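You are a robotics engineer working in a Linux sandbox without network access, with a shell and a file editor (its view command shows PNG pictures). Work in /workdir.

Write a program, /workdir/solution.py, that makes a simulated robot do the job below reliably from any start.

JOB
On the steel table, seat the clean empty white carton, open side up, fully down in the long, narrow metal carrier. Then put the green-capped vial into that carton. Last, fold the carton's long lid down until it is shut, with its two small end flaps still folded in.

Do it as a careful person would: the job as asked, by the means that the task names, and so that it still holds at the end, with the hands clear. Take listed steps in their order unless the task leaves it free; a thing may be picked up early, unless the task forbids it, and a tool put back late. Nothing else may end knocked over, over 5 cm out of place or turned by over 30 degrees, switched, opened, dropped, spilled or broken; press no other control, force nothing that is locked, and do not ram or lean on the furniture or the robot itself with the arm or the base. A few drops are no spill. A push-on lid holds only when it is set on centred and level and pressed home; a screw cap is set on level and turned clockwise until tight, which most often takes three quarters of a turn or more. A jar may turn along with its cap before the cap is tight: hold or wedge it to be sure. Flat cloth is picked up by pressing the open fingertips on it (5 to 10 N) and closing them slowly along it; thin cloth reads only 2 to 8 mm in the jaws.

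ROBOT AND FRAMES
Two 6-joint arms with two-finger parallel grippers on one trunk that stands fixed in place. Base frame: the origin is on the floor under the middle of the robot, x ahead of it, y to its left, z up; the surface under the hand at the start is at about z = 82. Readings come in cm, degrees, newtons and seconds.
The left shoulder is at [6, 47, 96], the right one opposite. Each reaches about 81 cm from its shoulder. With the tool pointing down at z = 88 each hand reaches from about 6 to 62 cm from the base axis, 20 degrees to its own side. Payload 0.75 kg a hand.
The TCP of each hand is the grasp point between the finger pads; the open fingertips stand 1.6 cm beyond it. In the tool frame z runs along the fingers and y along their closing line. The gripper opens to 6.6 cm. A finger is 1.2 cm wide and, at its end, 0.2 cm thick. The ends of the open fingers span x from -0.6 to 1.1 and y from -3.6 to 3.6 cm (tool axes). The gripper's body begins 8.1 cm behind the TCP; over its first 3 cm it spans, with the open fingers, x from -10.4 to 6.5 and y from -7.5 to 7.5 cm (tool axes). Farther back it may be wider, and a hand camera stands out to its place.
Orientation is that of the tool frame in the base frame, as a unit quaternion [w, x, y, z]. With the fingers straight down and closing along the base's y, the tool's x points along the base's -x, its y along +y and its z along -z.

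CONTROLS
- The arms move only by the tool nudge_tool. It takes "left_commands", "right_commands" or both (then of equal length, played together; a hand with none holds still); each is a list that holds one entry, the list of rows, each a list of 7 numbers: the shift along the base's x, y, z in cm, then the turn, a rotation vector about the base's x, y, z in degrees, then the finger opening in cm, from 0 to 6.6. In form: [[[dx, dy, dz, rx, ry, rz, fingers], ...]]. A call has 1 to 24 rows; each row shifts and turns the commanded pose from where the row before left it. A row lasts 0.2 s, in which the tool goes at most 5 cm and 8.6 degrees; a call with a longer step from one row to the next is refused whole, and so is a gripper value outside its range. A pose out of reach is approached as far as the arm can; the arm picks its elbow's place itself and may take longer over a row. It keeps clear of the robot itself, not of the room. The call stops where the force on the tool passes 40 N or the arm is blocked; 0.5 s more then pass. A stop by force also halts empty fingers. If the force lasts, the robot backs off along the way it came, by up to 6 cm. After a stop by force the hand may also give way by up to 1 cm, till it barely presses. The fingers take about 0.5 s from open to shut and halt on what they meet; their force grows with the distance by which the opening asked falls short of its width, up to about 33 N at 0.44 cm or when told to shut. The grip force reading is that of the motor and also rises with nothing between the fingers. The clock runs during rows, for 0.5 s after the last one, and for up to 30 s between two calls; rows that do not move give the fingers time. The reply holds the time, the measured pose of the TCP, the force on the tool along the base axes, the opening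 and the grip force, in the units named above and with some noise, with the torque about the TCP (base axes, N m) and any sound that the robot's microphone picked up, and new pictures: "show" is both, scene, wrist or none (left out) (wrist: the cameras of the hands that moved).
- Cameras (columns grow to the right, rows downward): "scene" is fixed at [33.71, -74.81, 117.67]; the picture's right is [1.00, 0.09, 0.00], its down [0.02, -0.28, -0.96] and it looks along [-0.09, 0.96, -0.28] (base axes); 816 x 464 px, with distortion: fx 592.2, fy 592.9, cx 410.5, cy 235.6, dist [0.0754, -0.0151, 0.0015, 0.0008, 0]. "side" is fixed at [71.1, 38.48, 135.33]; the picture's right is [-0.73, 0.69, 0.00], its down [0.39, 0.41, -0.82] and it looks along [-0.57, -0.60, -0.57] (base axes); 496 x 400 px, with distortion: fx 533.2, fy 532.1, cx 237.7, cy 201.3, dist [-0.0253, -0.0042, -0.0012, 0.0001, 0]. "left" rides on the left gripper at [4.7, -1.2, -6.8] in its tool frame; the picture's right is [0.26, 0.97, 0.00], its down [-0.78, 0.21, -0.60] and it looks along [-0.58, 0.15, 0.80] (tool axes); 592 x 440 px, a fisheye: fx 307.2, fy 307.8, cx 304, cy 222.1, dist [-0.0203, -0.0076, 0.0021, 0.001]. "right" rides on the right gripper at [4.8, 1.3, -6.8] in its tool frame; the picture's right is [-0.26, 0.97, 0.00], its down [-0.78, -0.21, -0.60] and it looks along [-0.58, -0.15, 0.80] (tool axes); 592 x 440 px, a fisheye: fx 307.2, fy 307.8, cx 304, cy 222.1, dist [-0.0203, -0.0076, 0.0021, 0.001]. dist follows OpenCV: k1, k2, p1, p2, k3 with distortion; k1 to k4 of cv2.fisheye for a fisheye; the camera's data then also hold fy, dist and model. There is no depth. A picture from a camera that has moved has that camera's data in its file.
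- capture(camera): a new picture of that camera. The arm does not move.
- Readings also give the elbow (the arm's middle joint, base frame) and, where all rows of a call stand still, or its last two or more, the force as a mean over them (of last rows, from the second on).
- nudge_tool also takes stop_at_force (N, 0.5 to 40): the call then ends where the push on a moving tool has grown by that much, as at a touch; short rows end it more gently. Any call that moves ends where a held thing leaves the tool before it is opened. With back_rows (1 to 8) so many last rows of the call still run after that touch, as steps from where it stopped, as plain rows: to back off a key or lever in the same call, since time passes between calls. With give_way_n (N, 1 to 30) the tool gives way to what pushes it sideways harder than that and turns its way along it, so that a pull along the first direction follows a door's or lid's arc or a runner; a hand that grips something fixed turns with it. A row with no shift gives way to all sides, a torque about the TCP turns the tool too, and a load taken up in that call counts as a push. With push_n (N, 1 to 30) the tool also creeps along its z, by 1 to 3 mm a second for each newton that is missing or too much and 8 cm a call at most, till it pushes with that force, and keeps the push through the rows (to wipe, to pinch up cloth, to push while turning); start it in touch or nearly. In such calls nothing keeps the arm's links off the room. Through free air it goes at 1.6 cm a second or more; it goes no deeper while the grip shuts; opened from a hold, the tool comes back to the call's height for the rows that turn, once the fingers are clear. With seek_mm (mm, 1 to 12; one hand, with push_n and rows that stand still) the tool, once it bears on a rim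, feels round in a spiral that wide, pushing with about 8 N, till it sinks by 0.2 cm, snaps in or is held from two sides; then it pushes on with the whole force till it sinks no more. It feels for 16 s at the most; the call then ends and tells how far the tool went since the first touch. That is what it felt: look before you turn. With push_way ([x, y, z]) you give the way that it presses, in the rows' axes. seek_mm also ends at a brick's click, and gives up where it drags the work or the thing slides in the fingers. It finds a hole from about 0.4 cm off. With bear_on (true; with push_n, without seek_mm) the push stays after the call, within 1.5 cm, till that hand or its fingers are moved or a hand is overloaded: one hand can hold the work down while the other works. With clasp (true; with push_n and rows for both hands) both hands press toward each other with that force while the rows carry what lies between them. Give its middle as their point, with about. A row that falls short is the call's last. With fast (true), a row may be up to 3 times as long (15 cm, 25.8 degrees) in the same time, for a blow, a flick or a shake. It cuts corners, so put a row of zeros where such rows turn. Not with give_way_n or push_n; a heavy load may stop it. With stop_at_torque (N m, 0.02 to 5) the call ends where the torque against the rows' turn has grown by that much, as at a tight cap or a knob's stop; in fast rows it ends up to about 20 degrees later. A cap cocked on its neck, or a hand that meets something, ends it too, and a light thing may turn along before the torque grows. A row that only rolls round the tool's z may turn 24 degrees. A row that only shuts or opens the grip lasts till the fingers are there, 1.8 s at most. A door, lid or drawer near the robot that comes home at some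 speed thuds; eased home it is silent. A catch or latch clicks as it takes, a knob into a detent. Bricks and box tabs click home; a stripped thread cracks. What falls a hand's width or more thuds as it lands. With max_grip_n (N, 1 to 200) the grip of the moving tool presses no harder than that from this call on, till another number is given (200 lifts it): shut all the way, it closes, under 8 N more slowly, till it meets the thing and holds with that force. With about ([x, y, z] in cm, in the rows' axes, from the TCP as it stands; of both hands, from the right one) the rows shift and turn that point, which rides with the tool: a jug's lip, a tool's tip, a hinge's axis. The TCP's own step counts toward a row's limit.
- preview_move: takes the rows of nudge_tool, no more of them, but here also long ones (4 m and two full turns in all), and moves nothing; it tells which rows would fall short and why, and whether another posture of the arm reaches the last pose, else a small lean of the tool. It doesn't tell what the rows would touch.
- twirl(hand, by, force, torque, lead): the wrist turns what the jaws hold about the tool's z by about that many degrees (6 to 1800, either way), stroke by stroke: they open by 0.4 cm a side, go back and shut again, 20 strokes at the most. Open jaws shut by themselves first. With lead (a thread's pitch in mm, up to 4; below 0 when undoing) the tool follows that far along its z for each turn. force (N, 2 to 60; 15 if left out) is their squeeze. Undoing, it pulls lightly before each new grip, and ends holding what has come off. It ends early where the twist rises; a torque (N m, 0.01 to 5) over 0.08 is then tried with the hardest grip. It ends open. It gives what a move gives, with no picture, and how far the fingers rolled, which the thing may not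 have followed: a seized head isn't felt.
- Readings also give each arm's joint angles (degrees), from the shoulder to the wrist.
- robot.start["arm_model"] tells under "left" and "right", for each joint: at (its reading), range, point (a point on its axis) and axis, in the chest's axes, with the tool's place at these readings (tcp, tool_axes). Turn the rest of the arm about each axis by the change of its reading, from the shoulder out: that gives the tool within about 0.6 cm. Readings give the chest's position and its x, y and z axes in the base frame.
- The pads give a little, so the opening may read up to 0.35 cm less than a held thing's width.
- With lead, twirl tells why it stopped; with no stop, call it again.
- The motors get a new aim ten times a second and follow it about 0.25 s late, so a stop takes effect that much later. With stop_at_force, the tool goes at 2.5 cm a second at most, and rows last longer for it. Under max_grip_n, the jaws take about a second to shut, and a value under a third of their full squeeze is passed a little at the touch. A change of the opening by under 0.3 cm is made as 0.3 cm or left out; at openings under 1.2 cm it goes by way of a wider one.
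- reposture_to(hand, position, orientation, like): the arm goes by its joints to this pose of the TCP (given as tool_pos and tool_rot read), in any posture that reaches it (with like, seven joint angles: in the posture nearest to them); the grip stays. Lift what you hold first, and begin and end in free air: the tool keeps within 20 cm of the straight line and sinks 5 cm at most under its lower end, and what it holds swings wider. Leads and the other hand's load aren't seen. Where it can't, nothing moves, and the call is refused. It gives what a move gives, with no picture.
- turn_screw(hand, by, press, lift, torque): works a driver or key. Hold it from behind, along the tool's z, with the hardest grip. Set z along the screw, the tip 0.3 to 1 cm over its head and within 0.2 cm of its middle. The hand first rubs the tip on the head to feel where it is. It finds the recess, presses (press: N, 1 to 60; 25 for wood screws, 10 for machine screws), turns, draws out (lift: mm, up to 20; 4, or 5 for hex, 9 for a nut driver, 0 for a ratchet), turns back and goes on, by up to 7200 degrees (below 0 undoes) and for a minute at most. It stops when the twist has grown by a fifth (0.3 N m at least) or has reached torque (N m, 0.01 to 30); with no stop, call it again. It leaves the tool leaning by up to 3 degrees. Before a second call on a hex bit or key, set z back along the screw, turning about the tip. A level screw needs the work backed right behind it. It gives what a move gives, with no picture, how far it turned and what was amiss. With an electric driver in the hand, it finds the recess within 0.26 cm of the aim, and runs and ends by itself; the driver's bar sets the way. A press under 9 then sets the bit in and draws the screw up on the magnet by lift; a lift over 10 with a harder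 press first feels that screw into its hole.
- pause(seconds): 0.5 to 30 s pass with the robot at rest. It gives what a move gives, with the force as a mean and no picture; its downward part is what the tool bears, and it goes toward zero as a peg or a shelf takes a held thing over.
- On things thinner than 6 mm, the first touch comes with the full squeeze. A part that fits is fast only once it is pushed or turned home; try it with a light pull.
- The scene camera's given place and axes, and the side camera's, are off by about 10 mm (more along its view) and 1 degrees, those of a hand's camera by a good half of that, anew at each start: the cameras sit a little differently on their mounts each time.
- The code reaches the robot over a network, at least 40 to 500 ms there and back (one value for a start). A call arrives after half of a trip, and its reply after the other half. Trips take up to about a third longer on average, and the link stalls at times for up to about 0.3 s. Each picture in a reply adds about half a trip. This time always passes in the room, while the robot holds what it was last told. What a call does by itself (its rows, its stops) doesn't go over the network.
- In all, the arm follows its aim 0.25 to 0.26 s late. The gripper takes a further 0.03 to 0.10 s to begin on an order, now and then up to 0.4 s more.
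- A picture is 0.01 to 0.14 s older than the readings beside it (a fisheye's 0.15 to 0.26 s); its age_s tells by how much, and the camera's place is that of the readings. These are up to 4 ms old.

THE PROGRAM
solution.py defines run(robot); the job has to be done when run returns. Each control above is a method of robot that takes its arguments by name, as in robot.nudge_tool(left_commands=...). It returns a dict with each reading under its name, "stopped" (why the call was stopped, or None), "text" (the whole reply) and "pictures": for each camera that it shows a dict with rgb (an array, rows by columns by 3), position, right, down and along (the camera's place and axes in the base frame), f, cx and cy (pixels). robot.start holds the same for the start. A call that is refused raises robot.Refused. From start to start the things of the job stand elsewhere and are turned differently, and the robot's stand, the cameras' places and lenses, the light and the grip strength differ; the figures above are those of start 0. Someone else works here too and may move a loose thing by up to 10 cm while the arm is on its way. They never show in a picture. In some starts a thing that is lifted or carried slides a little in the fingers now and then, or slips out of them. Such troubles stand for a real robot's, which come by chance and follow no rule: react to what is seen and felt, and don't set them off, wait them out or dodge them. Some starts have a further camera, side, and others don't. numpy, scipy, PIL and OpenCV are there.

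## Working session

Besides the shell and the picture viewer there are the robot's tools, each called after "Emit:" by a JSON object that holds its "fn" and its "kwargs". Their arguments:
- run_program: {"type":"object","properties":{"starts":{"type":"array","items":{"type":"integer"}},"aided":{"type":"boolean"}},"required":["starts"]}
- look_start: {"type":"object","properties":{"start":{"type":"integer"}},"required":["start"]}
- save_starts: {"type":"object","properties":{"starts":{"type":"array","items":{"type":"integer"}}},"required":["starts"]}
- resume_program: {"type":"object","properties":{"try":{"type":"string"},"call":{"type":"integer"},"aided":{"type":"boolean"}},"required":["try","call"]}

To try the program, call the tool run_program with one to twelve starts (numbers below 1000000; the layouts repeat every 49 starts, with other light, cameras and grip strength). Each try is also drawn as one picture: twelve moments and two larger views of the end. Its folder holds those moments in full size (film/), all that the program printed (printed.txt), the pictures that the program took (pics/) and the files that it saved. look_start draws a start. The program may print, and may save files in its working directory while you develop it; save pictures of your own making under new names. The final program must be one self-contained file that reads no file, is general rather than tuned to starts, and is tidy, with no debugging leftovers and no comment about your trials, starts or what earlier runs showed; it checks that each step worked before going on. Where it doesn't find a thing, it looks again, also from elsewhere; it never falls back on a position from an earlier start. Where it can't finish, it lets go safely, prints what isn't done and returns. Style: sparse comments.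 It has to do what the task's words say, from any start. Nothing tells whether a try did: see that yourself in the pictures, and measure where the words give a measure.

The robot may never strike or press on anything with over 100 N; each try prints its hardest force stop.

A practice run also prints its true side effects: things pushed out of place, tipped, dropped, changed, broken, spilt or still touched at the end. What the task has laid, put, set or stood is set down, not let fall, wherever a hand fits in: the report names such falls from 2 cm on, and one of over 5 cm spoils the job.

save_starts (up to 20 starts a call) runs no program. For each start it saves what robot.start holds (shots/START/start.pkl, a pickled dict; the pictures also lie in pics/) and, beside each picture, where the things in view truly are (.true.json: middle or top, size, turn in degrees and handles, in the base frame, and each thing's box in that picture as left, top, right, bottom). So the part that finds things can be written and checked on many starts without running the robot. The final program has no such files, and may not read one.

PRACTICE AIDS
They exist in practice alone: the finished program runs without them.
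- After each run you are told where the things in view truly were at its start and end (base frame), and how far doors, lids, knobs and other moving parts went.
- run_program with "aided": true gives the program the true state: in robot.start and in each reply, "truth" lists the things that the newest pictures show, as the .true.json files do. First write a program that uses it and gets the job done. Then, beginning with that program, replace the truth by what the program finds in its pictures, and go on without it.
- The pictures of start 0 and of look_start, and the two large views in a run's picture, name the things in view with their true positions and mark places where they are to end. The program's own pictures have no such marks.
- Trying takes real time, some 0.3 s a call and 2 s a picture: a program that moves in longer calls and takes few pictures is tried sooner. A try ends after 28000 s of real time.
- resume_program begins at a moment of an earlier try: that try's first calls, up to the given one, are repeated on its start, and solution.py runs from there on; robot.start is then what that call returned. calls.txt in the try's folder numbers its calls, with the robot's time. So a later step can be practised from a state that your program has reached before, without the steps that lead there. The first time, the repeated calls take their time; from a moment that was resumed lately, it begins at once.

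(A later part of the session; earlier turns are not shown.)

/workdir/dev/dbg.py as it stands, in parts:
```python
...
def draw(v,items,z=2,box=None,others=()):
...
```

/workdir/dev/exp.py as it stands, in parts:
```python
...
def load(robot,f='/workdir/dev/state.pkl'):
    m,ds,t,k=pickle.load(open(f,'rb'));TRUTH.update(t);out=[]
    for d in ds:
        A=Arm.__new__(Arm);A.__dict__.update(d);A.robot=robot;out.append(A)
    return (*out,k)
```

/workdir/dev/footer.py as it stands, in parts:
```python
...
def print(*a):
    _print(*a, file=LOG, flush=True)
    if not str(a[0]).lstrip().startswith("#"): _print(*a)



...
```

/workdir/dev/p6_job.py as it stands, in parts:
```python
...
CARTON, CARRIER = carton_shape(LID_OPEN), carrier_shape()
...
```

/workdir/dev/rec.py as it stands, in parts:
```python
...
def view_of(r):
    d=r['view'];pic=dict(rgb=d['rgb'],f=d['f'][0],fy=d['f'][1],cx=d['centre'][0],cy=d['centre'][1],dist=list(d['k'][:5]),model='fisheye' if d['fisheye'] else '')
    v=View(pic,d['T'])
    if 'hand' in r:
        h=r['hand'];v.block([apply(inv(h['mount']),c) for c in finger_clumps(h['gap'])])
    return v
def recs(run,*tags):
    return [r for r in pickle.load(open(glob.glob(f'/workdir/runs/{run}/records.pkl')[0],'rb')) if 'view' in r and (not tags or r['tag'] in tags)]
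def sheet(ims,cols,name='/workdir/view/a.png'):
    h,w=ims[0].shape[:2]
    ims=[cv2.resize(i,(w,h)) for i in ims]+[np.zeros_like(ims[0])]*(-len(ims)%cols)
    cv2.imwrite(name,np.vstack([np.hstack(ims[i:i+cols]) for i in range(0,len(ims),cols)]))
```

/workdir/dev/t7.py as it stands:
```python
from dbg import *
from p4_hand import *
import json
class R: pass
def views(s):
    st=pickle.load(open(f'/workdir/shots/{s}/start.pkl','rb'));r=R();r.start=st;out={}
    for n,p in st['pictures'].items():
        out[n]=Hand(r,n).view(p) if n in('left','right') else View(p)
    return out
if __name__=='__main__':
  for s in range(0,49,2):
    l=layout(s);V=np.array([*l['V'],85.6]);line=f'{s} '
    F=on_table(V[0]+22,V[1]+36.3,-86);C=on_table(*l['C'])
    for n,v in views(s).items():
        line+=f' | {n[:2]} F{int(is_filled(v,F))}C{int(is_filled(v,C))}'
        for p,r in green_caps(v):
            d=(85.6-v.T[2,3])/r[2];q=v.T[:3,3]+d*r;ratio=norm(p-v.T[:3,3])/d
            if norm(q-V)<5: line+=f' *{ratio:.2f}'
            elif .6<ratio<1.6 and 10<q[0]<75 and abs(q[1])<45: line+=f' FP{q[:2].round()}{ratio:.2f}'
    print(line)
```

```bash
cd /workdir; cat dev/footer.py dev/build.py dev/lg.sh dev/rec.py dev/dbg.py; ls; ls runs; ls shots | wc -l; nproc
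```

```text
# ---- development only
import os, pickle, sys, time
np.set_printoptions(precision=2, suppress=True, linewidth=200)
TRUTH, RECORDS, STATE = {}, [], {}
_print, LOG = print, open("log.txt", "w")


def print(*a):
    _print(*a, file=LOG, flush=True)
    if not str(a[0]).lstrip().startswith("#"): _print(*a)



def note(reply):
    for t in reply.get("truth", []) or []:
        old = dict(TRUTH)
        if t["name"] == "carton carrier" and "top" in t: TRUTH["K"] = on_table(*t["top"][:2], t["yaw"])
        if t["name"] == "empty carton" and "centre" in t:
            TRUTH["C"] = pose(rz(t["yaw"]), np.array(t["centre"]) - [0, 0, 2.05]); TRUTH["ct"] = t["tilt"]
        if t["name"] == "green-capped vial": TRUTH["V"] = np.array(t["centre"]); TRUTH["vt"] = t["tilt"]
        if t["name"] == "carton lid" and "C" in TRUTH and norm(np.array(t["pivot"]) - apply(TRUTH["C"], HINGE)) < 2: TRUTH["lid"] = t["now"]


class Spy:
    def __init__(self, robot):
        self._r = robot; self.n = 0; note(robot.start)

    def __getattr__(self, name):
        f = getattr(self._r, name)
        if name in ("start", "Refused"): return f
        def call(**k):
            self.n += 1; t0 = time.time(); o = f(**k); note(o); STATE["wait"] = STATE.get("wait", 0) + time.time() - t0
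            if o.get("stopped"): print("STOP %d" % self.n, o["stopped"], [(h.side, h.q.round(), h.T[:3, 3].round(1)) for h in STATE["job"].hands if not h.parked])
            if "sound" in o.get("text", "") or "heard" in o.get("text", ""): print("  #%d" % self.n, [l for l in o["text"].splitlines() if "sound" in l or "heard" in l])
            STATE["t"] = o.get("t", STATE.get("t")); return o
        return call


def log(tag, **k):
    line = "#%d %s" % (STATE["spy"].n, tag); rec = dict(tag=tag, truth=dict(TRUTH), n=STATE["spy"].n)
    for key, v in k.items():
        if key == "view": rec["view"] = {a: b for a, b in v.__dict__.items() if a in ("rgb", "T", "f", "centre", "k", "fisheye")}
        elif key == "hand": rec["hand"] = dict(side=v.side, T=v.T, mount=v.mount, gap=v.gap); line += " gap %.2f" % v.gap
        elif key == "shape": rec["shape"] = "K" if v is CARRIER else "C"; line += " " + rec["shape"]
        elif key == "leg": line += " %s c%.1f t%d" % (v.hand.side, v.cost, round(np.degrees(np.arccos(-v.grip[2, 2]))))
        else:
            rec[key] = v
            if key == "T": line += " %s y%d t%.1f" % (v[:3, 3].round(1), yaw_of(v), tilt_of(v))
            elif np.ndim(v) < 2: line += " %s=%s" % (key, np.round(v, 2) if v is not None and not isinstance(v, (str, bool)) else v)
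    if "view" in k:
        for h in STATE["job"].hands:
            if apart(h.T @ h.mount, k["view"].T)[0] < 0.5: rec["hand"] = dict(side=h.side, T=h.T, mount=h.mount, gap=h.gap)
    if "C" in TRUTH and "K" in TRUTH:
        rel = inv(TRUTH["K"]) @ TRUTH["C"]
        line += " || C%s y%d t%d" % (TRUTH["C"][:3, 3].round(1), yaw_of(TRUTH["C"]), TRUTH["ct"])
        if norm(rel[:2, 3]) < 3: line += " rel%s %d" % (rel[:3, 3].round(2), wrap(yaw_of(rel), 180))
        line += " K%s" % TRUTH["K"][:2, 3].round(1)
        if "V" in TRUTH: line += " V%s t%d" % (TRUTH["V"].round(1), TRUTH["vt"])
        line += " lid%s" % TRUTH.get("lid")
    print(line); RECORDS.append(rec)


_run, _init = run, Job.__init__
def _spied(self, robot):
    STATE["job"] = self
    if not RESUME: return _init(self, robot)
    d, hs, t = pickle.load(open(RESUME, "rb")); TRUTH.update(t); self.__dict__.update(d); self.robot = robot; self.hands = []; self.first_views = self.start_views = None
    for x in hs:
        h = Hand.__new__(Hand); h.__dict__.update(x); h.robot = robot; h.chain = Chain.__new__(Chain); h.chain.__dict__.update(x["chain"]); self.hands.append(h)
    Job.get_ready = lambda self: None
Job.__init__ = _spied


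def _saving(f):
    def g(self, *a, **k):
        d = {n: v for n, v in self.__dict__.items() if n not in ("robot", "hands", "first_views", "start_views")}
        hs = [{n: (v.__dict__ if n == "chain" else v) for n, v in h.__dict__.items() if n != "robot"} for h in self.hands]
        pickle.dump((d, hs, TRUTH), open("state_%d.pkl" % STATE["spy"].n, "wb")); print("#%d STEP %s" % (STATE["spy"].n, f.__name__))
        return f(self, *a, **k)
    return g
for _n in ("seat_carton", "load_vial", "fold_lid"): setattr(Job, _n, _saving(getattr(Job, _n)))


def run(robot):
    STATE["spy"] = Spy(robot); t = time.time()
    try: _run(STATE["spy"])
    finally:
        if "C" in TRUTH and "K" in TRUTH: print("final rel", (inv(TRUTH["K"]) @ TRUTH["C"])[:3, 3], "lid", TRUTH.get("lid"), "vial tilt", TRUTH.get("vt"))
        pickle.dump(RECORDS, open("records.pkl", "wb")); pass
import sys,re
parts=['p1_geo','p2_arm','p3_vis','p4_hand','p5_plan','p6_job']
src=''
for i,p in enumerate(parts):
    s=open(f'/workdir/dev/{p}.py').read()
    s=re.sub(r'^from p\d_\w+ import \*\n','',s)
    src+=s
if 'final' in sys.argv:
    src=re.sub(r'^ *log\(.*\)\n','',src,flags=re.M)
else: src+='\nRESUME = %r\n'%(sys.argv[1] if len(sys.argv)>1 else None)+open('/workdir/dev/footer.py').read()
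open('/workdir/solution.py','w').write(src);compile(src,'solution.py','exec');print(len(src.splitlines()),'lines')
#!/bin/bash
# lg.sh run [from] [to]
sed -e 's/ \+/ /g; s/\[ /[/g; s/ \]/]/g' /workdir/runs/$1/log.txt | grep -v lids | sed -n "${2:-1},${3:-200}p" | python3 -c "
import sys,re
last=None
for l in sys.stdin:
    a,_,b=l.rstrip().partition(' || ')
    parts=re.split(r' (?=K\[|V\[|lid)',b) if b else []
    new=[p for p in parts if last is None or p not in last]
    if b: last=parts
    print(a+(' || '+' '.join(new) if new else ''))
"
from dbg import *
from p6_job import *
def view_of(r):
    d=r['view'];pic=dict(rgb=d['rgb'],f=d['f'][0],fy=d['f'][1],cx=d['centre'][0],cy=d['centre'][1],dist=list(d['k'][:5]),model='fisheye' if d['fisheye'] else '')
    v=View(pic,d['T'])
    if 'hand' in r:
        h=r['hand'];v.block([apply(inv(h['mount']),c) for c in finger_clumps(h['gap'])])
    return v
def recs(run,*tags):
    return [r for r in pickle.load(open(glob.glob(f'/workdir/runs/{run}/records.pkl')[0],'rb')) if 'view' in r and (not tags or r['tag'] in tags)]
def sheet(ims,cols,name='/workdir/view/a.png'):
    h,w=ims[0].shape[:2]
    ims=[cv2.resize(i,(w,h)) for i in ims]+[np.zeros_like(ims[0])]*(-len(ims)%cols)
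    cv2.imwrite(name,np.vstack([np.hstack(ims[i:i+cols]) for i in range(0,len(ims),cols)]))
import sys,glob,pickle,time; sys.path.insert(0,'/workdir/dev')
import numpy as np,cv2
from mont import mont
from lay import layout
np.set_printoptions(precision=2,suppress=True,linewidth=200)
def draw(v,items,z=2,box=None,others=()):
    im=cv2.resize(v.rgb[...,::-1],None,fx=z,fy=z,interpolation=cv2.INTER_CUBIC);allp=[]
    for i,(M,T) in enumerate(items):
        P,uv,n,ln=v.project(M,T);ok=v.visible(M,T,uv,[o for j,o in enumerate(items) if j!=i]);allp+=list(uv[ok])
        for p in uv[ok]: cv2.circle(im,tuple(int(c) for c in ((p+.5)*z-.5)*8),int(8*max(1,z/3)),[(0,0,255),(255,0,255),(0,255,0)][i%3],-1,cv2.LINE_AA,3)
    if box:
        c=(np.min(allp,0)+np.max(allp,0))/2*z if allp else v.centre*z;im=cv2.getRectSubPix(im,box,tuple(map(float,c)))
    return im
dev
pics
runs
shots
solution.py
start0
view
004_start0
005_start0
007_start1
007_start13
007_start16
007_start2
007_start24
007_start42
008_start1
008_start2
008_start24
009_start3
010_start3
011_start3
012_start3
013_start3
014_start3
015_start3
016_start3
017_start0
017_start3
018_start1
018_start12
018_start18
018_start2
018_start7
018_start8
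54
2
```

```bash
cd /workdir; python dev/build.py; cat dev/t8.py; cat dev/lay.py | head -40; cat runs/018_start18/printed.txt | head -30
```

```text
1530 lines
from dbg import *
import p6_job
from p6_job import *
from t7 import R
st=pickle.load(open('/workdir/shots/0/start.pkl','rb'));r=R();r.start=st
J=Job(r)
def tilt(g): return round(np.degrees(np.arccos(-g[2,2])))
def el(leg): return [round(leg.hand.solve(T@leg.grip)[2]) for T in(leg.source,leg.target)]
for s in range(int(sys.argv[1]),49,int(sys.argv[2])):
    l=layout(s);t=time.time()
    J.carton=on_table(*l['C']);J.carrier=on_table(*l['K']);J.vial=on_table(*l['V']);J.filled=[on_table(l['V'][0]+22,l['V'][1]+36.3,-86)]
    line=f'{s:2}'
    try:
        for i in range(3):
            leg,d=J.plan_carton();J.carton=leg.target
            line+=f' C:{leg.hand.side[0]} t{tilt(leg.grip)} e{el(leg)} c{leg.cost:.1f}'+('' if d else f' via{leg.target[:2,3].round()}')
            if d: break
        for i in range(3):
            leg,d=J.plan_vial();J.vial=leg.target
            line+=f' V:{leg.hand.side[0]} t{tilt(leg.grip)} e{el(leg)} c{leg.cost:.1f}'+(f' drop{leg.target[2,3]-82.6:.1f}' if d else f' via{leg.target[:2,3].round()}')
            if d: break
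        c,h,Rr,a=plan_fold(J.hands,J.carton,J.obstacles(CARRIER_BOXES))
        line+=f' L:{h.side[0]} t{tilt(Rr)} h{round(yaw_of(Rr@DOWN))} a{a} c{c:.1f}'
    except Trouble as e: line+=str(e)
    print(line,f'{time.time()-t:.0f}s',flush=True)
import json,glob,numpy as np
def layout(s):
    T={}
    for f in glob.glob(f'/workdir/shots/{s}/pics/*.true.json'):
        for t in json.load(open(f))['things']:
            if t['name']=='carton carrier' and 'top' in t: T['K']=(*t['top'][:2],t['yaw'])
            if t['name']=='empty carton' and 'centre' in t: T['C']=(*t['centre'][:2],t['yaw'])
            if t['name']=='green-capped vial': T['V']=tuple(t['centre'][:2])
    return T
Trying again: a thing is no longer where it was
Trying again: a thing is no longer where it was
Trying again: a thing is no longer where it was
Trying again: a thing is no longer where it was
Trying again: a thing is no longer where it was
Trying again: a thing is no longer where it was
Trying again: a thing is no longer where it was
final rel [ 0.12 -0.07  0.35] lid 150.6 vial tilt 0
```

Emit:
{"fn": "run_program", "kwargs": {"starts": [4,5,6,9,10,11], "aided": true}}

```text
start 4: the program ran to its end; ended at 249 s after 146 calls; force stops 0; side effects: none; picture: runs/019_start4/film.png
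truly, at the start (base frame, cm): empty carton middle [38.7, 20.2, 84.0], turned 144.0 degrees; carton carrier top [41.8, 3.7, 82.4], turned -43.0 degrees; green-capped vial middle [34.2, -13.8, 83.7], turned -90.0 degrees; empty carton top [38.7, 20.2, 82.2], turned 144.0 degrees; carton lid middle [36.2, 22.1, 87.6], turned to 130.3 degrees (shut 0.0, open 165.0); flip-off cap middle [34.2, -13.8, 85.6], turned -90.0 degrees; front dust flap middle [41.3, 23.8, 86.1], turned to -0.0 degrees (shut 0.0, open 150.0); rear dust flap middle [36.0, 16.6, 86.1], turned to -0.0 degrees (shut 0.0, open 150.0); carton carrier middle [41.8, 3.7, 83.8], turned -43.0 degrees; front dust flap middle [49.8, 22.0, 87.3], turned to 112.0 degrees (shut 0.0, open 150.0); packed vial middle [51.8, 23.0, 84.1], turned 153.0 degrees; packed vial middle [52.0, 21.3, 84.1], turned -75.0 degrees; packed vial middle [53.9, 23.2, 84.1], turned 81.0 degrees; carton lid middle [56.4, 19.5, 87.7], turned to 125.0 degrees (shut 0.0, open 165.0); packed vial middle [54.1, 21.5, 84.1], turned -37.0 degrees; packed vial middle [56.1, 23.3, 84.1], turned 39.0 degrees
truly, at the end (base frame, cm): empty carton middle [41.8, 3.9, 84.4], turned -43.0 degrees; carton carrier top [41.9, 3.8, 82.4], turned -43.0 degrees; green-capped vial middle [41.6, 4.1, 84.3], turned -74.0 degrees; empty carton top [41.8, 3.9, 82.6], turned -43.0 degrees; carton lid middle [41.8, 3.9, 86.6], turned to -0.0 degrees (shut 0.0, open 165.0); front dust flap middle [49.8, 22.0, 87.3], turned to 112.0 degrees (shut 0.0, open 150.0); sample box lid middle [56.0, 45.0, 86.8], turned to -0.0 degrees (shut 0.0, open 115.0); start button middle [55.7, -50.5, 88.2], slid to -0.0 (shut 0.0, open 0.4); packed vial middle [51.8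, 23.0, 84.1], turned 153.0 degrees; packed vial middle [52.0, 21.3, 84.1], turned -75.0 degrees; lidded sample box middle [56.2, 45.0, 84.3], turned -94.0 degrees; reject tray middle [57.2, -38.5, 84.2], turned -93.0 degrees; packed vial middle [53.9, 23.2, 84.1], turned 81.0 degrees; capless vial middle [58.2, -39.8, 84.1], turned -40.0 degrees; packed vial middle [54.1, 21.5, 84.1], turned -37.0 degrees; stop button middle [55.7, -57.4, 88.2], slid to -0.0 (shut 0.0, open 0.4)
truly, parts that move: carton lid turns from 0 (shut) to 165 (open) degrees: 130.3 at the start, 130.3 to 130.9 on the way, 130.9 at the end; front dust flap turns from 0 (shut) to 150 (open) degrees: -0 at the start, -0 to -0 on the way, -0 at the end; rear dust flap turns from 0 (shut) to 150 (open) degrees: -0 at the start, -0 to -0 on the way, -0 at the end; front dust flap turns from 0 (shut) to 150 (open) degrees: 112 at the start, 112 to 112 on the way, 112 at the end; carton lid turns from 0 (shut) to 165 (open) degrees: 125 at the start, 125 to 125 on the way, 125 at the end; carton lid turns from 0 (shut) to 165 (open) degrees: 130.3 at the start, -0 to 131.2 on the way, -0 at the end; front dust flap turns from 0 (shut) to 150 (open) degrees: 112 at the start, 112 to 112 on the way, 112 at the end; sample box lid turns from 0 (shut) to 115 (open) degrees: -0 at the start, -0 to -0 on the way, -0 at the end
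final rel [-0.14  0.    0.35] lid -0.0 vial tilt 0

start 5: the program ran to its end; ended at 194 s after 144 calls; force stops 0; side effects: none; picture: runs/019_start5/film.png
truly, at the start (base frame, cm): empty carton middle [30.8, 15.4, 84.0], turned -134.0 degrees; carton carrier top [38.6, -4.1, 82.4], turned 9.0 degrees; green-capped vial middle [27.3, -13.8, 83.7], turned -90.0 degrees; empty carton top [30.8, 15.4, 82.2], turned -134.0 degrees; carton lid middle [28.6, 13.2, 87.6], turned to 130.3 degrees (shut 0.0, open 165.0); flip-off cap middle [27.3, -13.8, 85.6], turned -90.0 degrees; carton carrier middle [38.6, -4.1, 83.8], turned 9.0 degrees; rear dust flap middle [34.0, 12.2, 86.1], turned to -0.0 degrees (shut 0.0, open 150.0); front dust flap middle [42.9, 22.0, 87.3], turned to 112.0 degrees (shut 0.0, open 150.0); front dust flap middle [27.5, 18.5, 86.1], turned to -0.0 degrees (shut 0.0, open 150.0); carton lid middle [49.5, 19.5, 87.7], turned to 125.0 degrees (shut 0.0, open 165.0); packed vial middle [44.9, 23.0, 84.1], turned 153.0 degrees; packed vial middle [45.1, 21.3, 84.1], turned -75.0 degrees; packed vial middle [47.0, 23.2, 84.1], turned 81.0 degrees; transparent box middle [50.8, -13.0, 84.7], turned -88.0 degrees; packed vial middle [47.2, 21.5, 84.1], turned -37.0 degrees
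truly, at the end (base frame, cm): empty carton middle [38.7, -4.3, 84.4], turned -171.0 degrees; carton carrier top [38.6, -4.1, 82.4], turned 9.0 degrees; green-capped vial middle [38.9, -4.2, 84.3], turned -126.0 degrees; empty carton top [38.7, -4.3, 82.6], turned -171.0 degrees; carton lid middle [38.7, -4.3, 86.6], turned to -0.0 degrees (shut 0.0, open 165.0); front dust flap middle [42.9, 22.0, 87.3], turned to 112.0 degrees (shut 0.0, open 150.0); sample box lid middle [49.1, 45.0, 86.8], turned to -0.0 degrees (shut 0.0, open 115.0); reject tray middle [50.3, -38.5, 84.2], turned -93.0 degrees; packed vial middle [44.9, 23.0, 84.1], turned 153.0 degrees; capless vial middle [51.3, -39.8, 84.1], turned -40.0 degrees; lidded sample box middle [49.3, 45.0, 84.3], turned -94.0 degrees; packed vial middle [45.1, 21.3, 84.1], turned -75.0 degrees; packed vial middle [47.0, 23.2, 84.1], turned 81.0 degrees; capless vial middle [53.3, -36.8, 84.1], turned -90.0 degrees; vial rack middle [50.3, -27.5, 82.9], turned -90.0 degrees; packed vial middle [47.2, 21.5, 84.1], turned -37.0 degrees
truly, parts that move: carton lid turns from 0 (shut) to 165 (open) degrees: 130.3 at the start, 130.3 to 130.3 on the way, 130.3 at the end; rear dust flap turns from 0 (shut) to 150 (open) degrees: -0 at the start, -0 to -0 on the way, -0 at the end; front dust flap turns from 0 (shut) to 150 (open) degrees: 112 at the start, 112 to 112 on the way, 112 at the end; front dust flap turns from 0 (shut) to 150 (open) degrees: -0 at the start, -0 to -0 on the way, -0 at the end; carton lid turns from 0 (shut) to 165 (open) degrees: 125 at the start, 125 to 125 on the way, 125 at the end; carton lid turns from 0 (shut) to 165 (open) degrees: 130.3 at the start, -0 to 130.5 on the way, -0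 at the end; sample box lid turns from 0 (shut) to 115 (open) degrees: -0 at the start, -0 to -0 on the way, -0 at the end; tool drawer slides from 0 (shut) to 300 (open) mm: 0 at the start, 0 to 0 on the way, 0 at the end
final rel [ 0.07 -0.21  0.35] lid -0.0 vial tilt 0

start 6: the program ran to its end; ended at 216 s after 147 calls; force stops 0; side effects: none; picture: runs/019_start6/film.png
truly, at the start (base frame, cm): empty carton middle [46.7, 18.4, 84.0], turned -63.0 degrees; carton carrier top [40.5, -1.4, 82.4], turned -145.0 degrees; green-capped vial middle [39.9, -18.8, 83.7], turned -90.0 degrees; empty carton top [46.7, 18.4, 82.2], turned -63.0 degrees; carton lid middle [48.1, 15.6, 87.6], turned to 130.3 degrees (shut 0.0, open 165.0); carton carrier middle [40.5, -1.4, 83.8], turned -145.0 degrees; flip-off cap middle [39.9, -18.8, 85.6], turned -90.0 degrees; front dust flap middle [42.7, 16.3, 86.1], turned to -0.0 degrees (shut 0.0, open 150.0); tool drawer middle [33.7, -16.8, 70.0], slid to 0.0 (shut 0.0, open 30.0); rear dust flap middle [50.8, 20.4, 86.1], turned to -0.0 degrees (shut 0.0, open 150.0); front dust flap middle [55.5, 17.0, 87.3], turned to 112.0 degrees (shut 0.0, open 150.0); packed vial middle [57.7, 16.3, 84.1], turned -75.0 degrees; transparent box middle [63.4, -18.0, 84.7], turned -88.0 degrees; carton lid middle [62.1, 14.5, 87.7], turned to 125.0 degrees (shut 0.0, open 165.0); packed vial middle [57.5, 18.0, 84.1], turned 153.0 degrees; packed vial middle [59.8, 16.5, 84.1], turned -37.0 degrees
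truly, at the end (base frame, cm): empty carton middle [40.4, -1.4, 84.4], turned -145.0 degrees; carton carrier top [40.4, -1.3, 82.4], turned -146.0 degrees; green-capped vial middle [40.6, -1.9, 84.3], turned -100.0 degrees; empty carton top [40.4, -1.4, 82.6], turned -145.0 degrees; carton lid middle [40.4, -1.4, 86.6], turned to -0.0 degrees (shut 0.0, open 165.0); start button middle [50.7, -55.5, 88.2], slid to -0.0 (shut 0.0, open 0.4); carton lid middle [60.4, 48.3, 87.7], turned to 125.7 degrees (shut 0.0, open 165.0); sample box lid middle [61.7, 40.0, 86.8], turned to -0.0 degrees (shut 0.0, open 115.0); carton drawer middle [33.7, 26.4, 70.0], slid to 0.0 (shut 0.0, open 30.0); front dust flap middle [55.5, 17.0, 87.3], turned to 112.0 degrees (shut 0.0, open 150.0); power switch middle [58.7, -55.5, 88.8], turned to 90.0 degrees (shut 0.0, open 90.0); lidded sample box middle [61.9, 40.0, 84.3], turned -94.0 degrees; rear dust flap middle [42.9, -5.2, 86.5], turned to -0.0 degrees (shut 0.0, open 150.0); oil-stained carton middle [60.5, 51.3, 84.0], turned -92.0 degrees; packed vial middle [57.5, 18.0, 84.1], turned 153.0 degrees; front dust flap middle [37.7, 2.2, 86.5], turned to -0.0 degrees (shut 0.0, open 150.0)
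truly, parts that move: carton lid turns from 0 (shut) to 165 (open) degrees: 130.3 at the start, 130.3 to 130.3 on the way, 130.3 at the end; front dust flap turns from 0 (shut) to 150 (open) degrees: -0 at the start, -0 to -0 on the way, -0 at the end; tool drawer slides from 0 (shut) to 300 (open) mm: 0 at the start, 0 to 0 on the way, 0 at the end; rear dust flap turns from 0 (shut) to 150 (open) degrees: -0 at the start, -0 to -0 on the way, -0 at the end; front dust flap turns from 0 (shut) to 150 (open) degrees: 112 at the start, 112 to 112 on the way, 112 at the end; carton lid turns from 0 (shut) to 165 (open) degrees: 125 at the start, 125 to 125 on the way, 125 at the end; carton lid turns from 0 (shut) to 165 (open) degrees: 125.7 at the start, 125.7 to 125.7 on the way, 125.7 at the end; sample box lid turns from 0 (shut) to 115 (open) degrees: -0 at the start, -0 to -0 on the way, -0 at the end
final rel [0.06 0.08 0.35] lid -0.0 vial tilt 0

start 9: the program ran to its end; ended at 200 s after 138 calls; force stops 0; side effects: none; picture: runs/019_start9/film.png
truly, at the start (base frame, cm): empty carton middle [26.5, 13.9, 84.0], turned -29.0 degrees; carton carrier top [38.3, 3.4, 82.4], turned -95.0 degrees; green-capped vial middle [30.0, -18.8, 83.7], turned -90.0 degrees; empty carton top [26.5, 13.9, 82.2], turned -29.0 degrees; carton lid middle [29.2, 12.4, 87.6], turned to 130.3 degrees (shut 0.0, open 165.0); front dust flap middle [24.3, 10.0, 86.1], turned to -0.0 degrees (shut 0.0, open 150.0); carton carrier middle [38.3, 3.4, 83.8], turned -95.0 degrees; flip-off cap middle [30.0, -18.8, 85.6], turned -90.0 degrees; rear dust flap middle [28.8, 17.8, 86.1], turned to -0.0 degrees (shut 0.0, open 150.0); front dust flap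 middle [45.6, 17.0, 87.3], turned to 112.0 degrees (shut 0.0, open 150.0); packed vial middle [47.6, 18.0, 84.1], turned 153.0 degrees; packed vial middle [47.8, 16.3, 84.1], turned -75.0 degrees; sample box lid middle [51.8, 40.0, 86.8], turned to -0.0 degrees (shut 0.0, open 115.0); carton lid middle [52.2, 14.5, 87.7], turned to 125.0 degrees (shut 0.0, open 165.0); packed vial middle [49.7, 18.2, 84.1], turned 81.0 degrees; packed vial middle [49.9, 16.5, 84.1], turned -37.0 degrees
truly, at the end (base frame, cm): empty carton middle [38.2, 3.2, 84.4], turned 85.0 degrees; carton carrier top [38.0, 3.4, 82.4], turned -95.0 degrees; green-capped vial middle [38.3, 2.7, 84.3], turned -48.0 degrees; empty carton top [38.2, 3.2, 82.6], turned 85.0 degrees; carton lid middle [38.2, 3.2, 86.6], turned to -0.0 degrees (shut 0.0, open 165.0); sample box lid middle [51.8, 40.0, 86.8], turned to -0.0 degrees (shut 0.0, open 115.0); carton lid middle [53.0, 48.2, 87.7], turned to 125.0 degrees (shut 0.0, open 165.0); lidded sample box middle [52.0, 40.0, 84.3], turned -94.0 degrees; front dust flap middle [45.6, 17.0, 87.3], turned to 112.0 degrees (shut 0.0, open 150.0); start button middle [50.7, -55.5, 88.2], slid to -0.0 (shut 0.0, open 0.4); reject tray middle [53.0, -43.5, 84.2], turned -93.0 degrees; vial rack middle [53.0, -32.5, 82.9], turned -90.0 degrees; capless vial middle [54.0, -44.8, 84.1], turned -40.0 degrees; capless vial middle [56.0, -41.8, 84.1], turned -90.0 degrees; packed vial middle [47.6, 18.0, 84.1], turned 153.0 degrees; oil-stained carton middle [53.0, 51.2, 84.0], turned -90.0 degrees
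truly, parts that move: carton lid turns from 0 (shut) to 165 (open) degrees: 130.3 at the start, 130.3 to 130.3 on the way, 130.3 at the end; front dust flap turns from 0 (shut) to 150 (open) degrees: -0 at the start, -0 to -0 on the way, -0 at the end; rear dust flap turns from 0 (shut) to 150 (open) degrees: -0 at the start, -0 to -0 on the way, -0 at the end; front dust flap turns from 0 (shut) to 150 (open) degrees: 112 at the start, 112 to 112 on the way, 112 at the end; sample box lid turns from 0 (shut) to 115 (open) degrees: -0 at the start, -0 to -0 on the way, -0 at the end; carton lid turns from 0 (shut) to 165 (open) degrees: 125 at the start, 125 to 125 on the way, 125 at the end; front dust flap turns from 0 (shut) to 150 (open) degrees: 112 at the start, 112 to 112 on the way, 112 at the end; carton lid turns from 0 (shut) to 165 (open) degrees: 125 at the start, 125 to 125 on the way, 125 at the end
final rel [0.18 0.22 0.35] lid -0.0 vial tilt 0

start 10: the program crashed; ended at 4 s after 5 calls; force stops 0; side effects: none; picture: runs/019_start10/film.png
truly, at the start (base frame, cm): empty carton middle [28.8, 17.0, 84.0], turned 74.0 degrees; carton carrier top [39.3, 1.2, 82.4], turned 16.0 degrees; green-capped vial middle [29.0, -13.8, 83.7], turned -90.0 degrees; empty carton top [28.8, 17.0, 82.2], turned 74.0 degrees; carton lid middle [29.7, 20.0, 87.6], turned to 130.3 degrees (shut 0.0, open 165.0); flip-off cap middle [29.0, -13.8, 85.6], turned -90.0 degrees; carton carrier middle [39.3, 1.2, 83.8], turned 16.0 degrees; front dust flap middle [33.1, 15.8, 86.1], turned to -0.0 degrees (shut 0.0, open 150.0); rear dust flap middle [24.5, 18.3, 86.1], turned to -0.0 degrees (shut 0.0, open 150.0); front dust flap middle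 [44.6, 22.0, 87.3], turned to 112.0 degrees (shut 0.0, open 150.0); transparent box middle [52.5, -13.0, 84.7], turned -88.0 degrees; carton lid middle [51.2, 19.5, 87.7], turned to 125.0 degrees (shut 0.0, open 165.0); packed vial middle [46.8, 21.3, 84.1], turned -75.0 degrees; packed vial middle [46.6, 23.0, 84.1], turned 153.0 degrees; packed vial middle [48.9, 21.5, 84.1], turned -37.0 degrees; tool drawer middle [33.7, -11.8, 70.0], slid to 0.0 (shut 0.0, open 30.0)
truly, at the end (base frame, cm): empty carton middle [28.8, 17.0, 84.0], turned 74.0 degrees; carton carrier top [39.3, 1.2, 82.4], turned 16.0 degrees; green-capped vial middle [29.0, -13.8, 83.7], turned -90.0 degrees; empty carton top [28.8, 17.0, 82.2], turned 74.0 degrees; carton lid middle [29.7, 20.0, 87.6], turned to 130.3 degrees (shut 0.0, open 165.0); flip-off cap middle [29.0, -13.8, 85.6], turned -90.0 degrees; carton carrier middle [39.3, 1.2, 83.8], turned 16.0 degrees; front dust flap middle [33.1, 15.8, 86.1], turned to -0.0 degrees (shut 0.0, open 150.0); rear dust flap middle [24.5, 18.3, 86.1], turned to -0.0 degrees (shut 0.0, open 150.0); front dust flap middle [44.6, 22.0, 87.3], turned to 112.0 degrees (shut 0.0, open 150.0); sample box lid middle [50.8, 45.0, 86.8], turned to -0.0 degrees (shut 0.0, open 115.0); packed vial middle [46.6, 23.0, 84.1], turned 153.0 degrees; transparent box middle [52.5, -13.0, 84.7], turned -88.0 degrees; carton lid middle [51.2, 19.5, 87.7], turned to 125.0 degrees (shut 0.0, open 165.0); lidded sample box middle [51.0, 45.0, 84.3], turned -94.0 degrees; packed vial middle [46.8, 21.3, 84.1], turned -75.0 degrees
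truly, parts that move: carton lid turns from 0 (shut) to 165 (open) degrees: 130.3 at the start, 130.3 to 130.3 on the way, 130.3 at the end; front dust flap turns from 0 (shut) to 150 (open) degrees: -0 at the start, -0 to -0 on the way, -0 at the end; rear dust flap turns from 0 (shut) to 150 (open) degrees: -0 at the start, -0 to -0 on the way, -0 at the end; front dust flap turns from 0 (shut) to 150 (open) degrees: 112 at the start, 112 to 112 on the way, 112 at the end; carton lid turns from 0 (shut) to 165 (open) degrees: 125 at the start, 125 to 125 on the way, 125 at the end; tool drawer slides from 0 (shut) to 300 (open) mm: 0 at the start, 0 to 0 on the way, 0 at the end; sample box lid turns from 0 (shut) to 115 (open) degrees: -0 at the start, -0 to -0 on the way, -0 at the end; front dust flap turns from 0 (shut) to 150 (open) degrees: 112 at the start, 112 to 112 on the way, 112 at the end
final rel [-5.74 18.08 -0.05] lid 130.3 vial tilt 0
Traceback (most recent call last):
  File "solution.py", line 1527, in run
    try: _run(STATE["spy"])
         ~~~~^^^^^^^^^^^^^^
  File "solution.py", line 1423, in run
    job.get_ready()
    ~~~~~~~~~~~~~^^
  File "solution.py", line 962, in get_ready
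    hand.sync()
    ~~~~~~~~~^^
  File "solution.py", line 198, in sync
    self.take(self.robot.reposture_to(hand=self.side, position=self.aim[:3, 3].tolist(), orientation=[w, x, y, z]))
              ~~~~~~~~~~~~~~~~~~~~~~~^^^^^^^^^^^^^^^^^^^^^^^^^^^^^^^^^^^^^^^^^^^^^^^^^^^^^^^^^^^^^^^^^^^^^^^^^^^^^
  File "solution.py", line 1473, in call
    self.n += 1; t0 = time.time(); o = f(**k); note(o); STATE["wait"] = STATE.get("wait", 0) + time.time() - t0
                                       ~^^^^^
Refused: it found no way there; nothing moved

start 11: the program ran to its end; ended at 236 s after 177 calls; force stops 0; side effects: none; picture: runs/019_start11/film.png
truly, at the start (base frame, cm): empty carton middle [38.0, 5.5, 84.0], turned 96.0 degrees; carton carrier top [28.6, -6.3, 82.4], turned -75.0 degrees; green-capped vial middle [23.4, -18.8, 83.7], turned -90.0 degrees; empty carton top [38.0, 5.5, 82.2], turned 96.0 degrees; carton lid middle [37.7, 8.6, 87.6], turned to 130.3 degrees (shut 0.0, open 165.0); start button middle [50.7, -55.5, 88.2], slid to -0.0 (shut 0.0, open 0.4); rear dust flap middle [33.5, 5.1, 86.1], turned to -0.0 degrees (shut 0.0, open 150.0); front dust flap middle [39.0, 17.0, 87.3], turned to 112.0 degrees (shut 0.0, open 150.0); capless vial middle [47.4, -44.8, 84.1], turned -40.0 degrees; reject tray middle [46.4, -43.5, 84.2], turned -93.0 degrees; capless vial middle [49.4, -41.8, 84.1], turned -90.0 degrees; stop button middle [50.7, -62.4, 88.2], slid to -0.0 (shut 0.0, open 0.4); front dust flap middle [42.5, 6.0, 86.1], turned to -0.0 degrees (shut 0.0, open 150.0); carton lid middle [45.6, 14.5, 87.7], turned to 125.0 degrees (shut 0.0, open 165.0); power switch middle [58.7, -55.5, 88.8], turned to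 90.0 degrees (shut 0.0, open 90.0); packed vial middle [41.2, 16.3, 84.1], turned -75.0 degrees
truly, at the end (base frame, cm): empty carton middle [28.0, -6.2, 84.4], turned 106.0 degrees; carton carrier top [27.9, -6.3, 82.4], turned -75.0 degrees; green-capped vial middle [27.9, -6.1, 84.3], turned -48.0 degrees; empty carton top [28.0, -6.2, 82.6], turned 106.0 degrees; carton lid middle [28.0, -6.2, 86.6], turned to -0.0 degrees (shut 0.0, open 165.0); front dust flap middle [40.0, 51.1, 87.3], turned to 112.0 degrees (shut 0.0, open 150.0); sample box lid middle [45.2, 40.0, 86.8], turned to -0.0 degrees (shut 0.0, open 115.0); carton lid middle [46.4, 48.2, 87.7], turned to 125.0 degrees (shut 0.0, open 165.0); lidded sample box middle [45.4, 40.0, 84.3], turned -94.0 degrees; reject tray middle [46.4, -43.5, 84.2], turned -93.0 degrees; capless vial middle [47.4, -44.8, 84.1], turned -40.0 degrees; front dust flap middle [39.0, 17.0, 87.3], turned to 112.0 degrees (shut 0.0, open 150.0); vial rack middle [46.4, -32.5, 82.9], turned -90.0 degrees; capless vial middle [49.4, -41.8, 84.1], turned -90.0 degrees; oil-stained carton middle [46.4, 51.2, 84.0], turned -90.0 degrees; packed vial middle [41.0, 18.0, 84.1], turned 153.0 degrees
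truly, parts that move: carton lid turns from 0 (shut) to 165 (open) degrees: 130.3 at the start, 130.1 to 130.3 on the way, 130.1 at the end; start button slides from 0 (shut) to 4 (open) mm: -0 at the start, -0 to -0 on the way, -0 at the end; rear dust flap turns from 0 (shut) to 150 (open) degrees: -0 at the start, -0 to -0 on the way, -0 at the end; front dust flap turns from 0 (shut) to 150 (open) degrees: 112 at the start, 112 to 112 on the way, 112 at the end; stop button slides from 0 (shut) to 4 (open) mm: -0 at the start, -0 to -0 on the way, -0 at the end; front dust flap turns from 0 (shut) to 150 (open) degrees: -0 at the start, -0 to -0 on the way, -0 at the end; carton lid turns from 0 (shut) to 165 (open) degrees: 125 at the start, 125 to 125 on the way, 125 at the end; power switch turns from 0 (shut) to 90 (open) degrees: 90 at the start, 90 to 90 on the way, 90 at the end
Trying again: a thing is no longer where it was
final rel [-0.07  0.12  0.35] lid -0.0 vial tilt 0
```

```bash
cd /workdir; cat runs/019_start10/calls.txt | cut -c1-250; python - <<'E'
import pickle
st=pickle.load(open('/workdir/shots/10/start.pkl','rb'))
print({k:v for k,v in st.items() if 'tool' in k or 'joint' in k})
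E
bash dev/lg.sh 019_start11; for s in 4 5 6 9; do echo $s; grep -a "held \|STOP\|sound\|heard" runs/019_start$s/log.txt | cut -c1-110; done
```

```text
1 1.1 s reposture_to
2 1.9 s nudge_tool
3 3.5 s nudge_tool
4 4.2 s nudge_tool
{'left_tool_pos': [28.54, 30.58, 116.02], 'left_tool_rot': [-0.003, 0.001, 1.0, 0.002], 'left_joint angles': [36.0, -12.1, 0.0, 83.8, 0.1, 108.7, 35.9], 'right_tool_pos': [29.01, 0.44, 104.53], 'right_tool_rot': [-0.003, 0.0, 1.0, -0.006], 'right_joint angles': [64.1, 43.9, 0.0, 24.6, 0.1, 112.4, 64.1]}
#8 STEP seat_carton
#13 recognise K [27.4 -6.5 81.4] y-78 t3.9 score=0.67 || C[38. 5.5 82.] y96 t0 K[28.6 -6.3] V[23.4 -18.8 83.7] t0 lid130.3
#21 recognise C [37.7 5.7 82.1] y98 t1.4 score=0.79
#21 leg right c1.7 t25 direct=True
#29 recognise K [28.5 -7.8 81.5] y-79 t1.4 score=0.75
#32 refine K [29.3 -6.5 82.] y-80 t0.7 score=0.62
#38 recognise C [38.1 5. 82.3] y93 t0.5 score=0.76
#41 refine C [38.2 5.2 82.1] y93 t0.7 score=0.85
#46 held gap 0.05 score=0.72 slip=[0. 0. 0.47] || C[38. 5.4 84.6] y96 t1 lid130.1
#49 held gap 0.05 score=0.71 slip=[0.01 -0. 0.53] || C[24.7 -3.2 87.6] y104 t0
#49 refine K [28.5 -7. 82.1] y-78 t1.0 score=0.7
#56 inserted gap 0.05 err=[0.06 0.07 0.27] || C[28.3 -6.4 82.4] y106 t0 rel[0.1 -0.03 0.35] 1 K[28.3 -6.3] lid130.3
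#58 held gap 0.05 score=0.63 slip=[0.03 -0.04 0.58]
#65 recognise K [28.2 -7.7 81.9] y-79 t1.9 score=0.7 || C[28.2 -6.4 82.4] y106 t0 rel[0.07 -0.12 0.35] 1
#65 recognise C [27.7 -7.5 83.1] y101 t2.1 score=0.58
Trying again: a thing is no longer where it was
#65 STEP seat_carton
#70 recognise K [28.6 -6.2 82.4] y-78 t2.6 score=0.65
#73 recognise K [27.9 -6.5 82.] y-78 t1.2 score=0.7
#73 recognise C [27.7 -6.9 82.9] y102 t0.9 score=0.71
#73 leg right c0.0 t5 direct=True
#76 recognise K [28. -7. 82.] y-79 t1.7 score=0.72
#79 recognise K [28.1 -6.7 81.3] y-78 t4.2 score=0.71
#79 recognise C [28.8 -6.6 83.5] y101 t5.5 score=0.6
#82 refine C [28.6 -6.3 83.2] y101 t6.2 score=0.66
#87 held gap 0.05 score=0.79 slip=[0.13 -0.13 0.56] || C[28.3 -6.3 85.4] y106 t0 rel[0.03 0.1 3.45] 1 K[28.2 -6.3] lid130.8
#90 held gap 0.05 score=0.78 slip=[0.14 -0.12 0.54] || C[23.6 -3.9 87.6] y105 t2 lid130.9
#90 refine K [28.2 -6.6 81.8] y-78 t0.9 score=0.75
#96 inserted gap 0.05 err=[0.1 0.1 0.43] || C[28. -6.6 82.4] y105 t0 rel[0.22 0.04 0.35] 0 K[27.9 -6.4] lid131.0
#98 held gap 0.05 score=0.76 slip=[0.02 -0.02 1.62] || C[28. -6.6 82.4] y105 t0 rel[0.32 0.02 0.35] 0 K[27.9 -6.3]
#105 recognise K [27.8 -6.8 82.1] y-79 t0.1 score=0.7 || C[28. -6.5 82.4] y105 t0 rel[0.22 0.04 0.35] 0
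#105 recognise C [27.8 -6.9 82.8] y101 t1.3 score=0.65
#105 seat error=0.18 rel=[0.11 0.02 0.77]
#105 STEP load_vial
#110 vial cap=[23.17 -18.26 86.06]
#110 leg right c0.0 t0 direct=True
#115 recognise K [27.7 -6.1 82.1] y-78 t1.3 score=0.85
#115 recognise C [27.6 -6.5 82.6] y101 t0.9 score=0.78
#121 vial cap=[22.98 -18.57 85.74]
#124 vial cap=[23.01 -18.67 85.59]
#132 heldvial gap 1.43 cap=[-0.2 0.04 3.59] || V[23.6 -18.7 87.] t0
#135 heldvial gap 1.43 cap=[-0.03 0.02 3.3] || V[27.9 -6.3 89.6] t1
#135 refine C [27.6 -6.4 82.6] y101 t0.9 score=0.82
#138 lowered gap 1.43 err=[-0. -0.04 0.04] || V[27.8 -6.4 84.3] t0
#145 recognise K [27.4 -6.2 81.9] y-78 t1.6 score=0.74
#145 recognise C [27.5 -6.7 82.6] y101 t2.3 score=0.83
#145 vial cap=[27.35 -6.51 86.44]
#145 STEP fold_lid
#150 recognise K [27.7 -7.1 81.4] y-78 t2.9 score=0.67
#150 recognise C [27.9 -6.8 83.1] y101 t1.7 score=0.64
#153 refine C [28. -6.3 83.] y102 t2.0 score=0.77
#154 astride gap 6.60 err=[0. -0.07 -0.02]
#163 squeezed middle=0.2 at=[0.15 0.14 2.97] || C[28. -6.3 82.4] y106 t0 rel[0.03 0.1 0.35] 1 V[27.8 -6.2 84.3] t0 lid99.9
 #169 ['heard: thud']
#174 recognise K [27.9 -6.6 82.4] y-78 t0.6 score=0.65 || C[28. -6.2 82.4] y106 t0 rel[-0.07 0.12 0.35] 1 V[27.9 -6.1 84.3] t0 lid-0.0
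#174 recognise C [28.1 -6.3 82.7] y102 t2.5 score=0.8
#174 shut lid=0 error=0.47 rel=[-0.36 0.31 0.74]
final rel [-0.07 0.12 0.35] lid -0.0 vial tilt 0
4
#43 held gap 0.03 score=0.75 slip=[ 0.08 -0.08  0.55] || C[38.8 20.2 85. ] y144 t0 K[41.8  3.7] V[ 34.2 -13.8 
#48 held gap 0.03 score=0.79 slip=[ 0.08 -0.11  0.53] || C[46.8  4.2 90. ] y-43 t1 K[41.8  3.7] V[ 34.2 -13.8 
#56 held gap 0.03 score=0.75 slip=[-0.13  0.11  2.99] || C[41.8  3.9 82.4] y-43 t0 rel[-0.14  0.    0.35] 0 K[
  #138 ['heard: thud']
5
#45 held gap 0.05 score=0.73 slip=[-0.02 -0.04  0.53] || C[30.7 15.3 85.2] y-135 t1 K[38.6 -4.1] V[ 27.3 -13.8
#48 held gap 0.05 score=0.75 slip=[-0.03 -0.01  0.58] || C[34.4 -0.8 87.8] y-171 t1 K[38.6 -4.1] V[ 27.3 -13.8
#57 held gap 0.05 score=0.71 slip=[-0.08  0.03  1.05] || C[38.6 -4.3 82.4] y-171 t0 rel[-0.03 -0.2   0.35] 0 K
  #136 ['heard: thud']
6
#41 held gap 0.06 score=0.8 slip=[0.04 0.   0.48] || C[46.7 18.4 84.9] y-63 t1 K[40.5 -1.4] V[ 39.9 -18.8  83.
#45 held gap 0.06 score=0.74 slip=[-0.09 -0.28  2.15] || C[35.3 -0.3 87.6] y-146 t1 K[40.5 -1.4] V[ 39.9 -18.8
#55 held gap 0.06 score=0.75 slip=[-0.09 -0.25  1.99] || C[40.4 -1.6 82.4] y-146 t0 rel[0.17 0.25 0.35] 0 K[40
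  #139 ['heard: thud']
9
#40 held gap 0.03 score=0.72 slip=[ 0.23 -0.1   0.49] || C[26.5 14.  85. ] y-29 t1 K[38.3  3.4] V[ 30.  -18.8 
#44 held gap 0.03 score=0.56 slip=[ 0.21 -0.08  0.67] || C[34.6  7.3 87.8] y85 t1 K[38.3  3.4] V[ 30.  -18.8  
#54 held gap 0.03 score=0.77 slip=[ 0.26 -0.11  0.71] || C[38.1  3.2 82.4] y84 t1 rel[0.19 0.12 0.35] -1 K[38.
  #130 ['heard: thud']
```

```bash
cd /workdir; bash dev/lg.sh 018_start18 1 42; cat > dev/t10.py <<'E'
from rec import *
R=recs('018_start18','recognise','refine')
ims=[]
for r in R[:12]:
    v=view_of(r);im=draw(v,[(CARRIER if r['shape']=='K' else CARTON,r['T'])],1)
    cv2.putText(im,f"{r['n']} {r['shape']} {r['score']:.2f}",(5,25),0,0.8,(0,255,255),2);ims.append(im)
sheet(ims,3)
E
cd dev; python t10.py
```

```text
#8 STEP seat_carton
#13 recognise K [47.7 -5.2 81.4] y-106 t3.6 score=0.7 || C[53.2 13.7 82.] y4 t0 K[48. -5.3] V[43.2 -18.8 83.7] t0 lid130.3
#21 recognise C [53.8 14.2 81.4] y1 t4.0 score=0.78
#21 leg left c11.3 t15 direct=False
#27 recognise C [53.4 13.2 82.] y1 t0.6 score=0.8
#30 refine C [53.2 13.1 81.9] y0 t0.3 score=0.84
#35 held gap 0.03 score=0.72 slip=[0.21 0.1 1.02] || C[53.1 13.7 84.8] y4 t1
#38 held gap 0.03 score=0.76 slip=[0.26 0.13 1.68] || C[45.5 6.7 87.9] y-17 t1
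#44 STEP seat_carton
#52 recognise K [47.7 -6. 82.4] y-106 t1.5 score=0.73 || C[45.7 6.5 82.] y-16 t0 lid130.4
#57 recognise C [46.5 6.3 82.2] y-19 t0.7 score=0.83
#57 leg right c4.1 t35 direct=True
#62 recognise K [47.8 -6.2 81.] y-105 t0.8 score=0.71
#65 refine K [48. -5.6 82.2] y-105 t0.7 score=0.75 || C[45.7 6.5 82.] y-17 t0 lid131.8
#71 recognise C [46.9 7.8 82.1] y-21 t0.4 score=0.4 || C[45.6 6.6 82.] y-17 t0 lid134.0
Trying again: a thing is no longer where it was
#71 STEP seat_carton
#76 recognise K [48. -5.7 82.4] y-106 t1.5 score=0.65
#81 recognise C [46. 6.3 82.8] y-20 t2.8 score=0.85
#81 leg right c4.3 t35 direct=True
#86 recognise K [48.2 -6.3 81.3] y-105 t2.8 score=0.71
#89 refine K [47.9 -5.6 82.2] y-105 t0.6 score=0.75 || C[45.5 6.6 82.] y-18 t0 lid135.8
#95 recognise C [46.4 6.3 83.5] y-22 t2.0 score=0.78 || lid136.6
#98 refine C [46.2 6.4 81.7] y-21 t0.9 score=0.73
#104 held gap 0.03 score=0.72 slip=[-0.28 0.14 1.13] || C[45.5 6.6 84.6] y-19 t1 lid137.2
#108 held gap 0.03 score=0.75 slip=[-0.01 -0.01 0.12] || C[43.2 -7.5 87.2] y-103 t1
#108 refine K [48.1 -5.8 82.1] y-106 t0.2 score=0.66
#114 inserted gap 0.03 err=[-0.09 -0.05 0.29] || C[48. -5.1 82.4] y-103 t0 rel[-0.24 0.15 0.35] 0 K[47.8 -5.3] lid137.4
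#116 held gap 0.03 score=0.62 slip=[-0.07 0.02 1.1]
#125 recognise K [47.3 -6.1 81.6] y-106 t4.0 score=0.78 || C[47.8 -5.2 82.4] y-103 t0 rel[-0.1 -0.02 0.35] 0
#125 recognise C [48.4 -5.8 83.8] y-103 t10.5 score=0.57
Trying again: a thing is no longer where it was
#126 STEP seat_carton
#131 recognise K [48.3 -5.8 82.3] y-106 t1.6 score=0.65
#134 recognise K [48.9 -5.6 82.] y-105 t0.9 score=0.71
#134 recognise C [48.4 -5.4 83.2] y-104 t6.0 score=0.73
#134 leg left c5.6 t45 direct=True
#142 recognise K [46.8 -7.8 82.4] y-108 t3.1 score=0.67
#148 recognise K [47.4 -7.3 82.8] y-105 t4.1 score=0.69
#148 recognise C [46.5 -7.6 82.5] y-106 t1.7 score=0.72
#151 refine C [47.1 -6.5 82.5] y-106 t2.0 score=0.68
#158 held gap 0.03 score=0.71 slip=[-0.21 -0.16 0.43] || C[47.6 -5.3 84.9] y-103 t3 rel[0.14 -0.17 2.85] 0 K[47.8 -5.2] lid137.5
```

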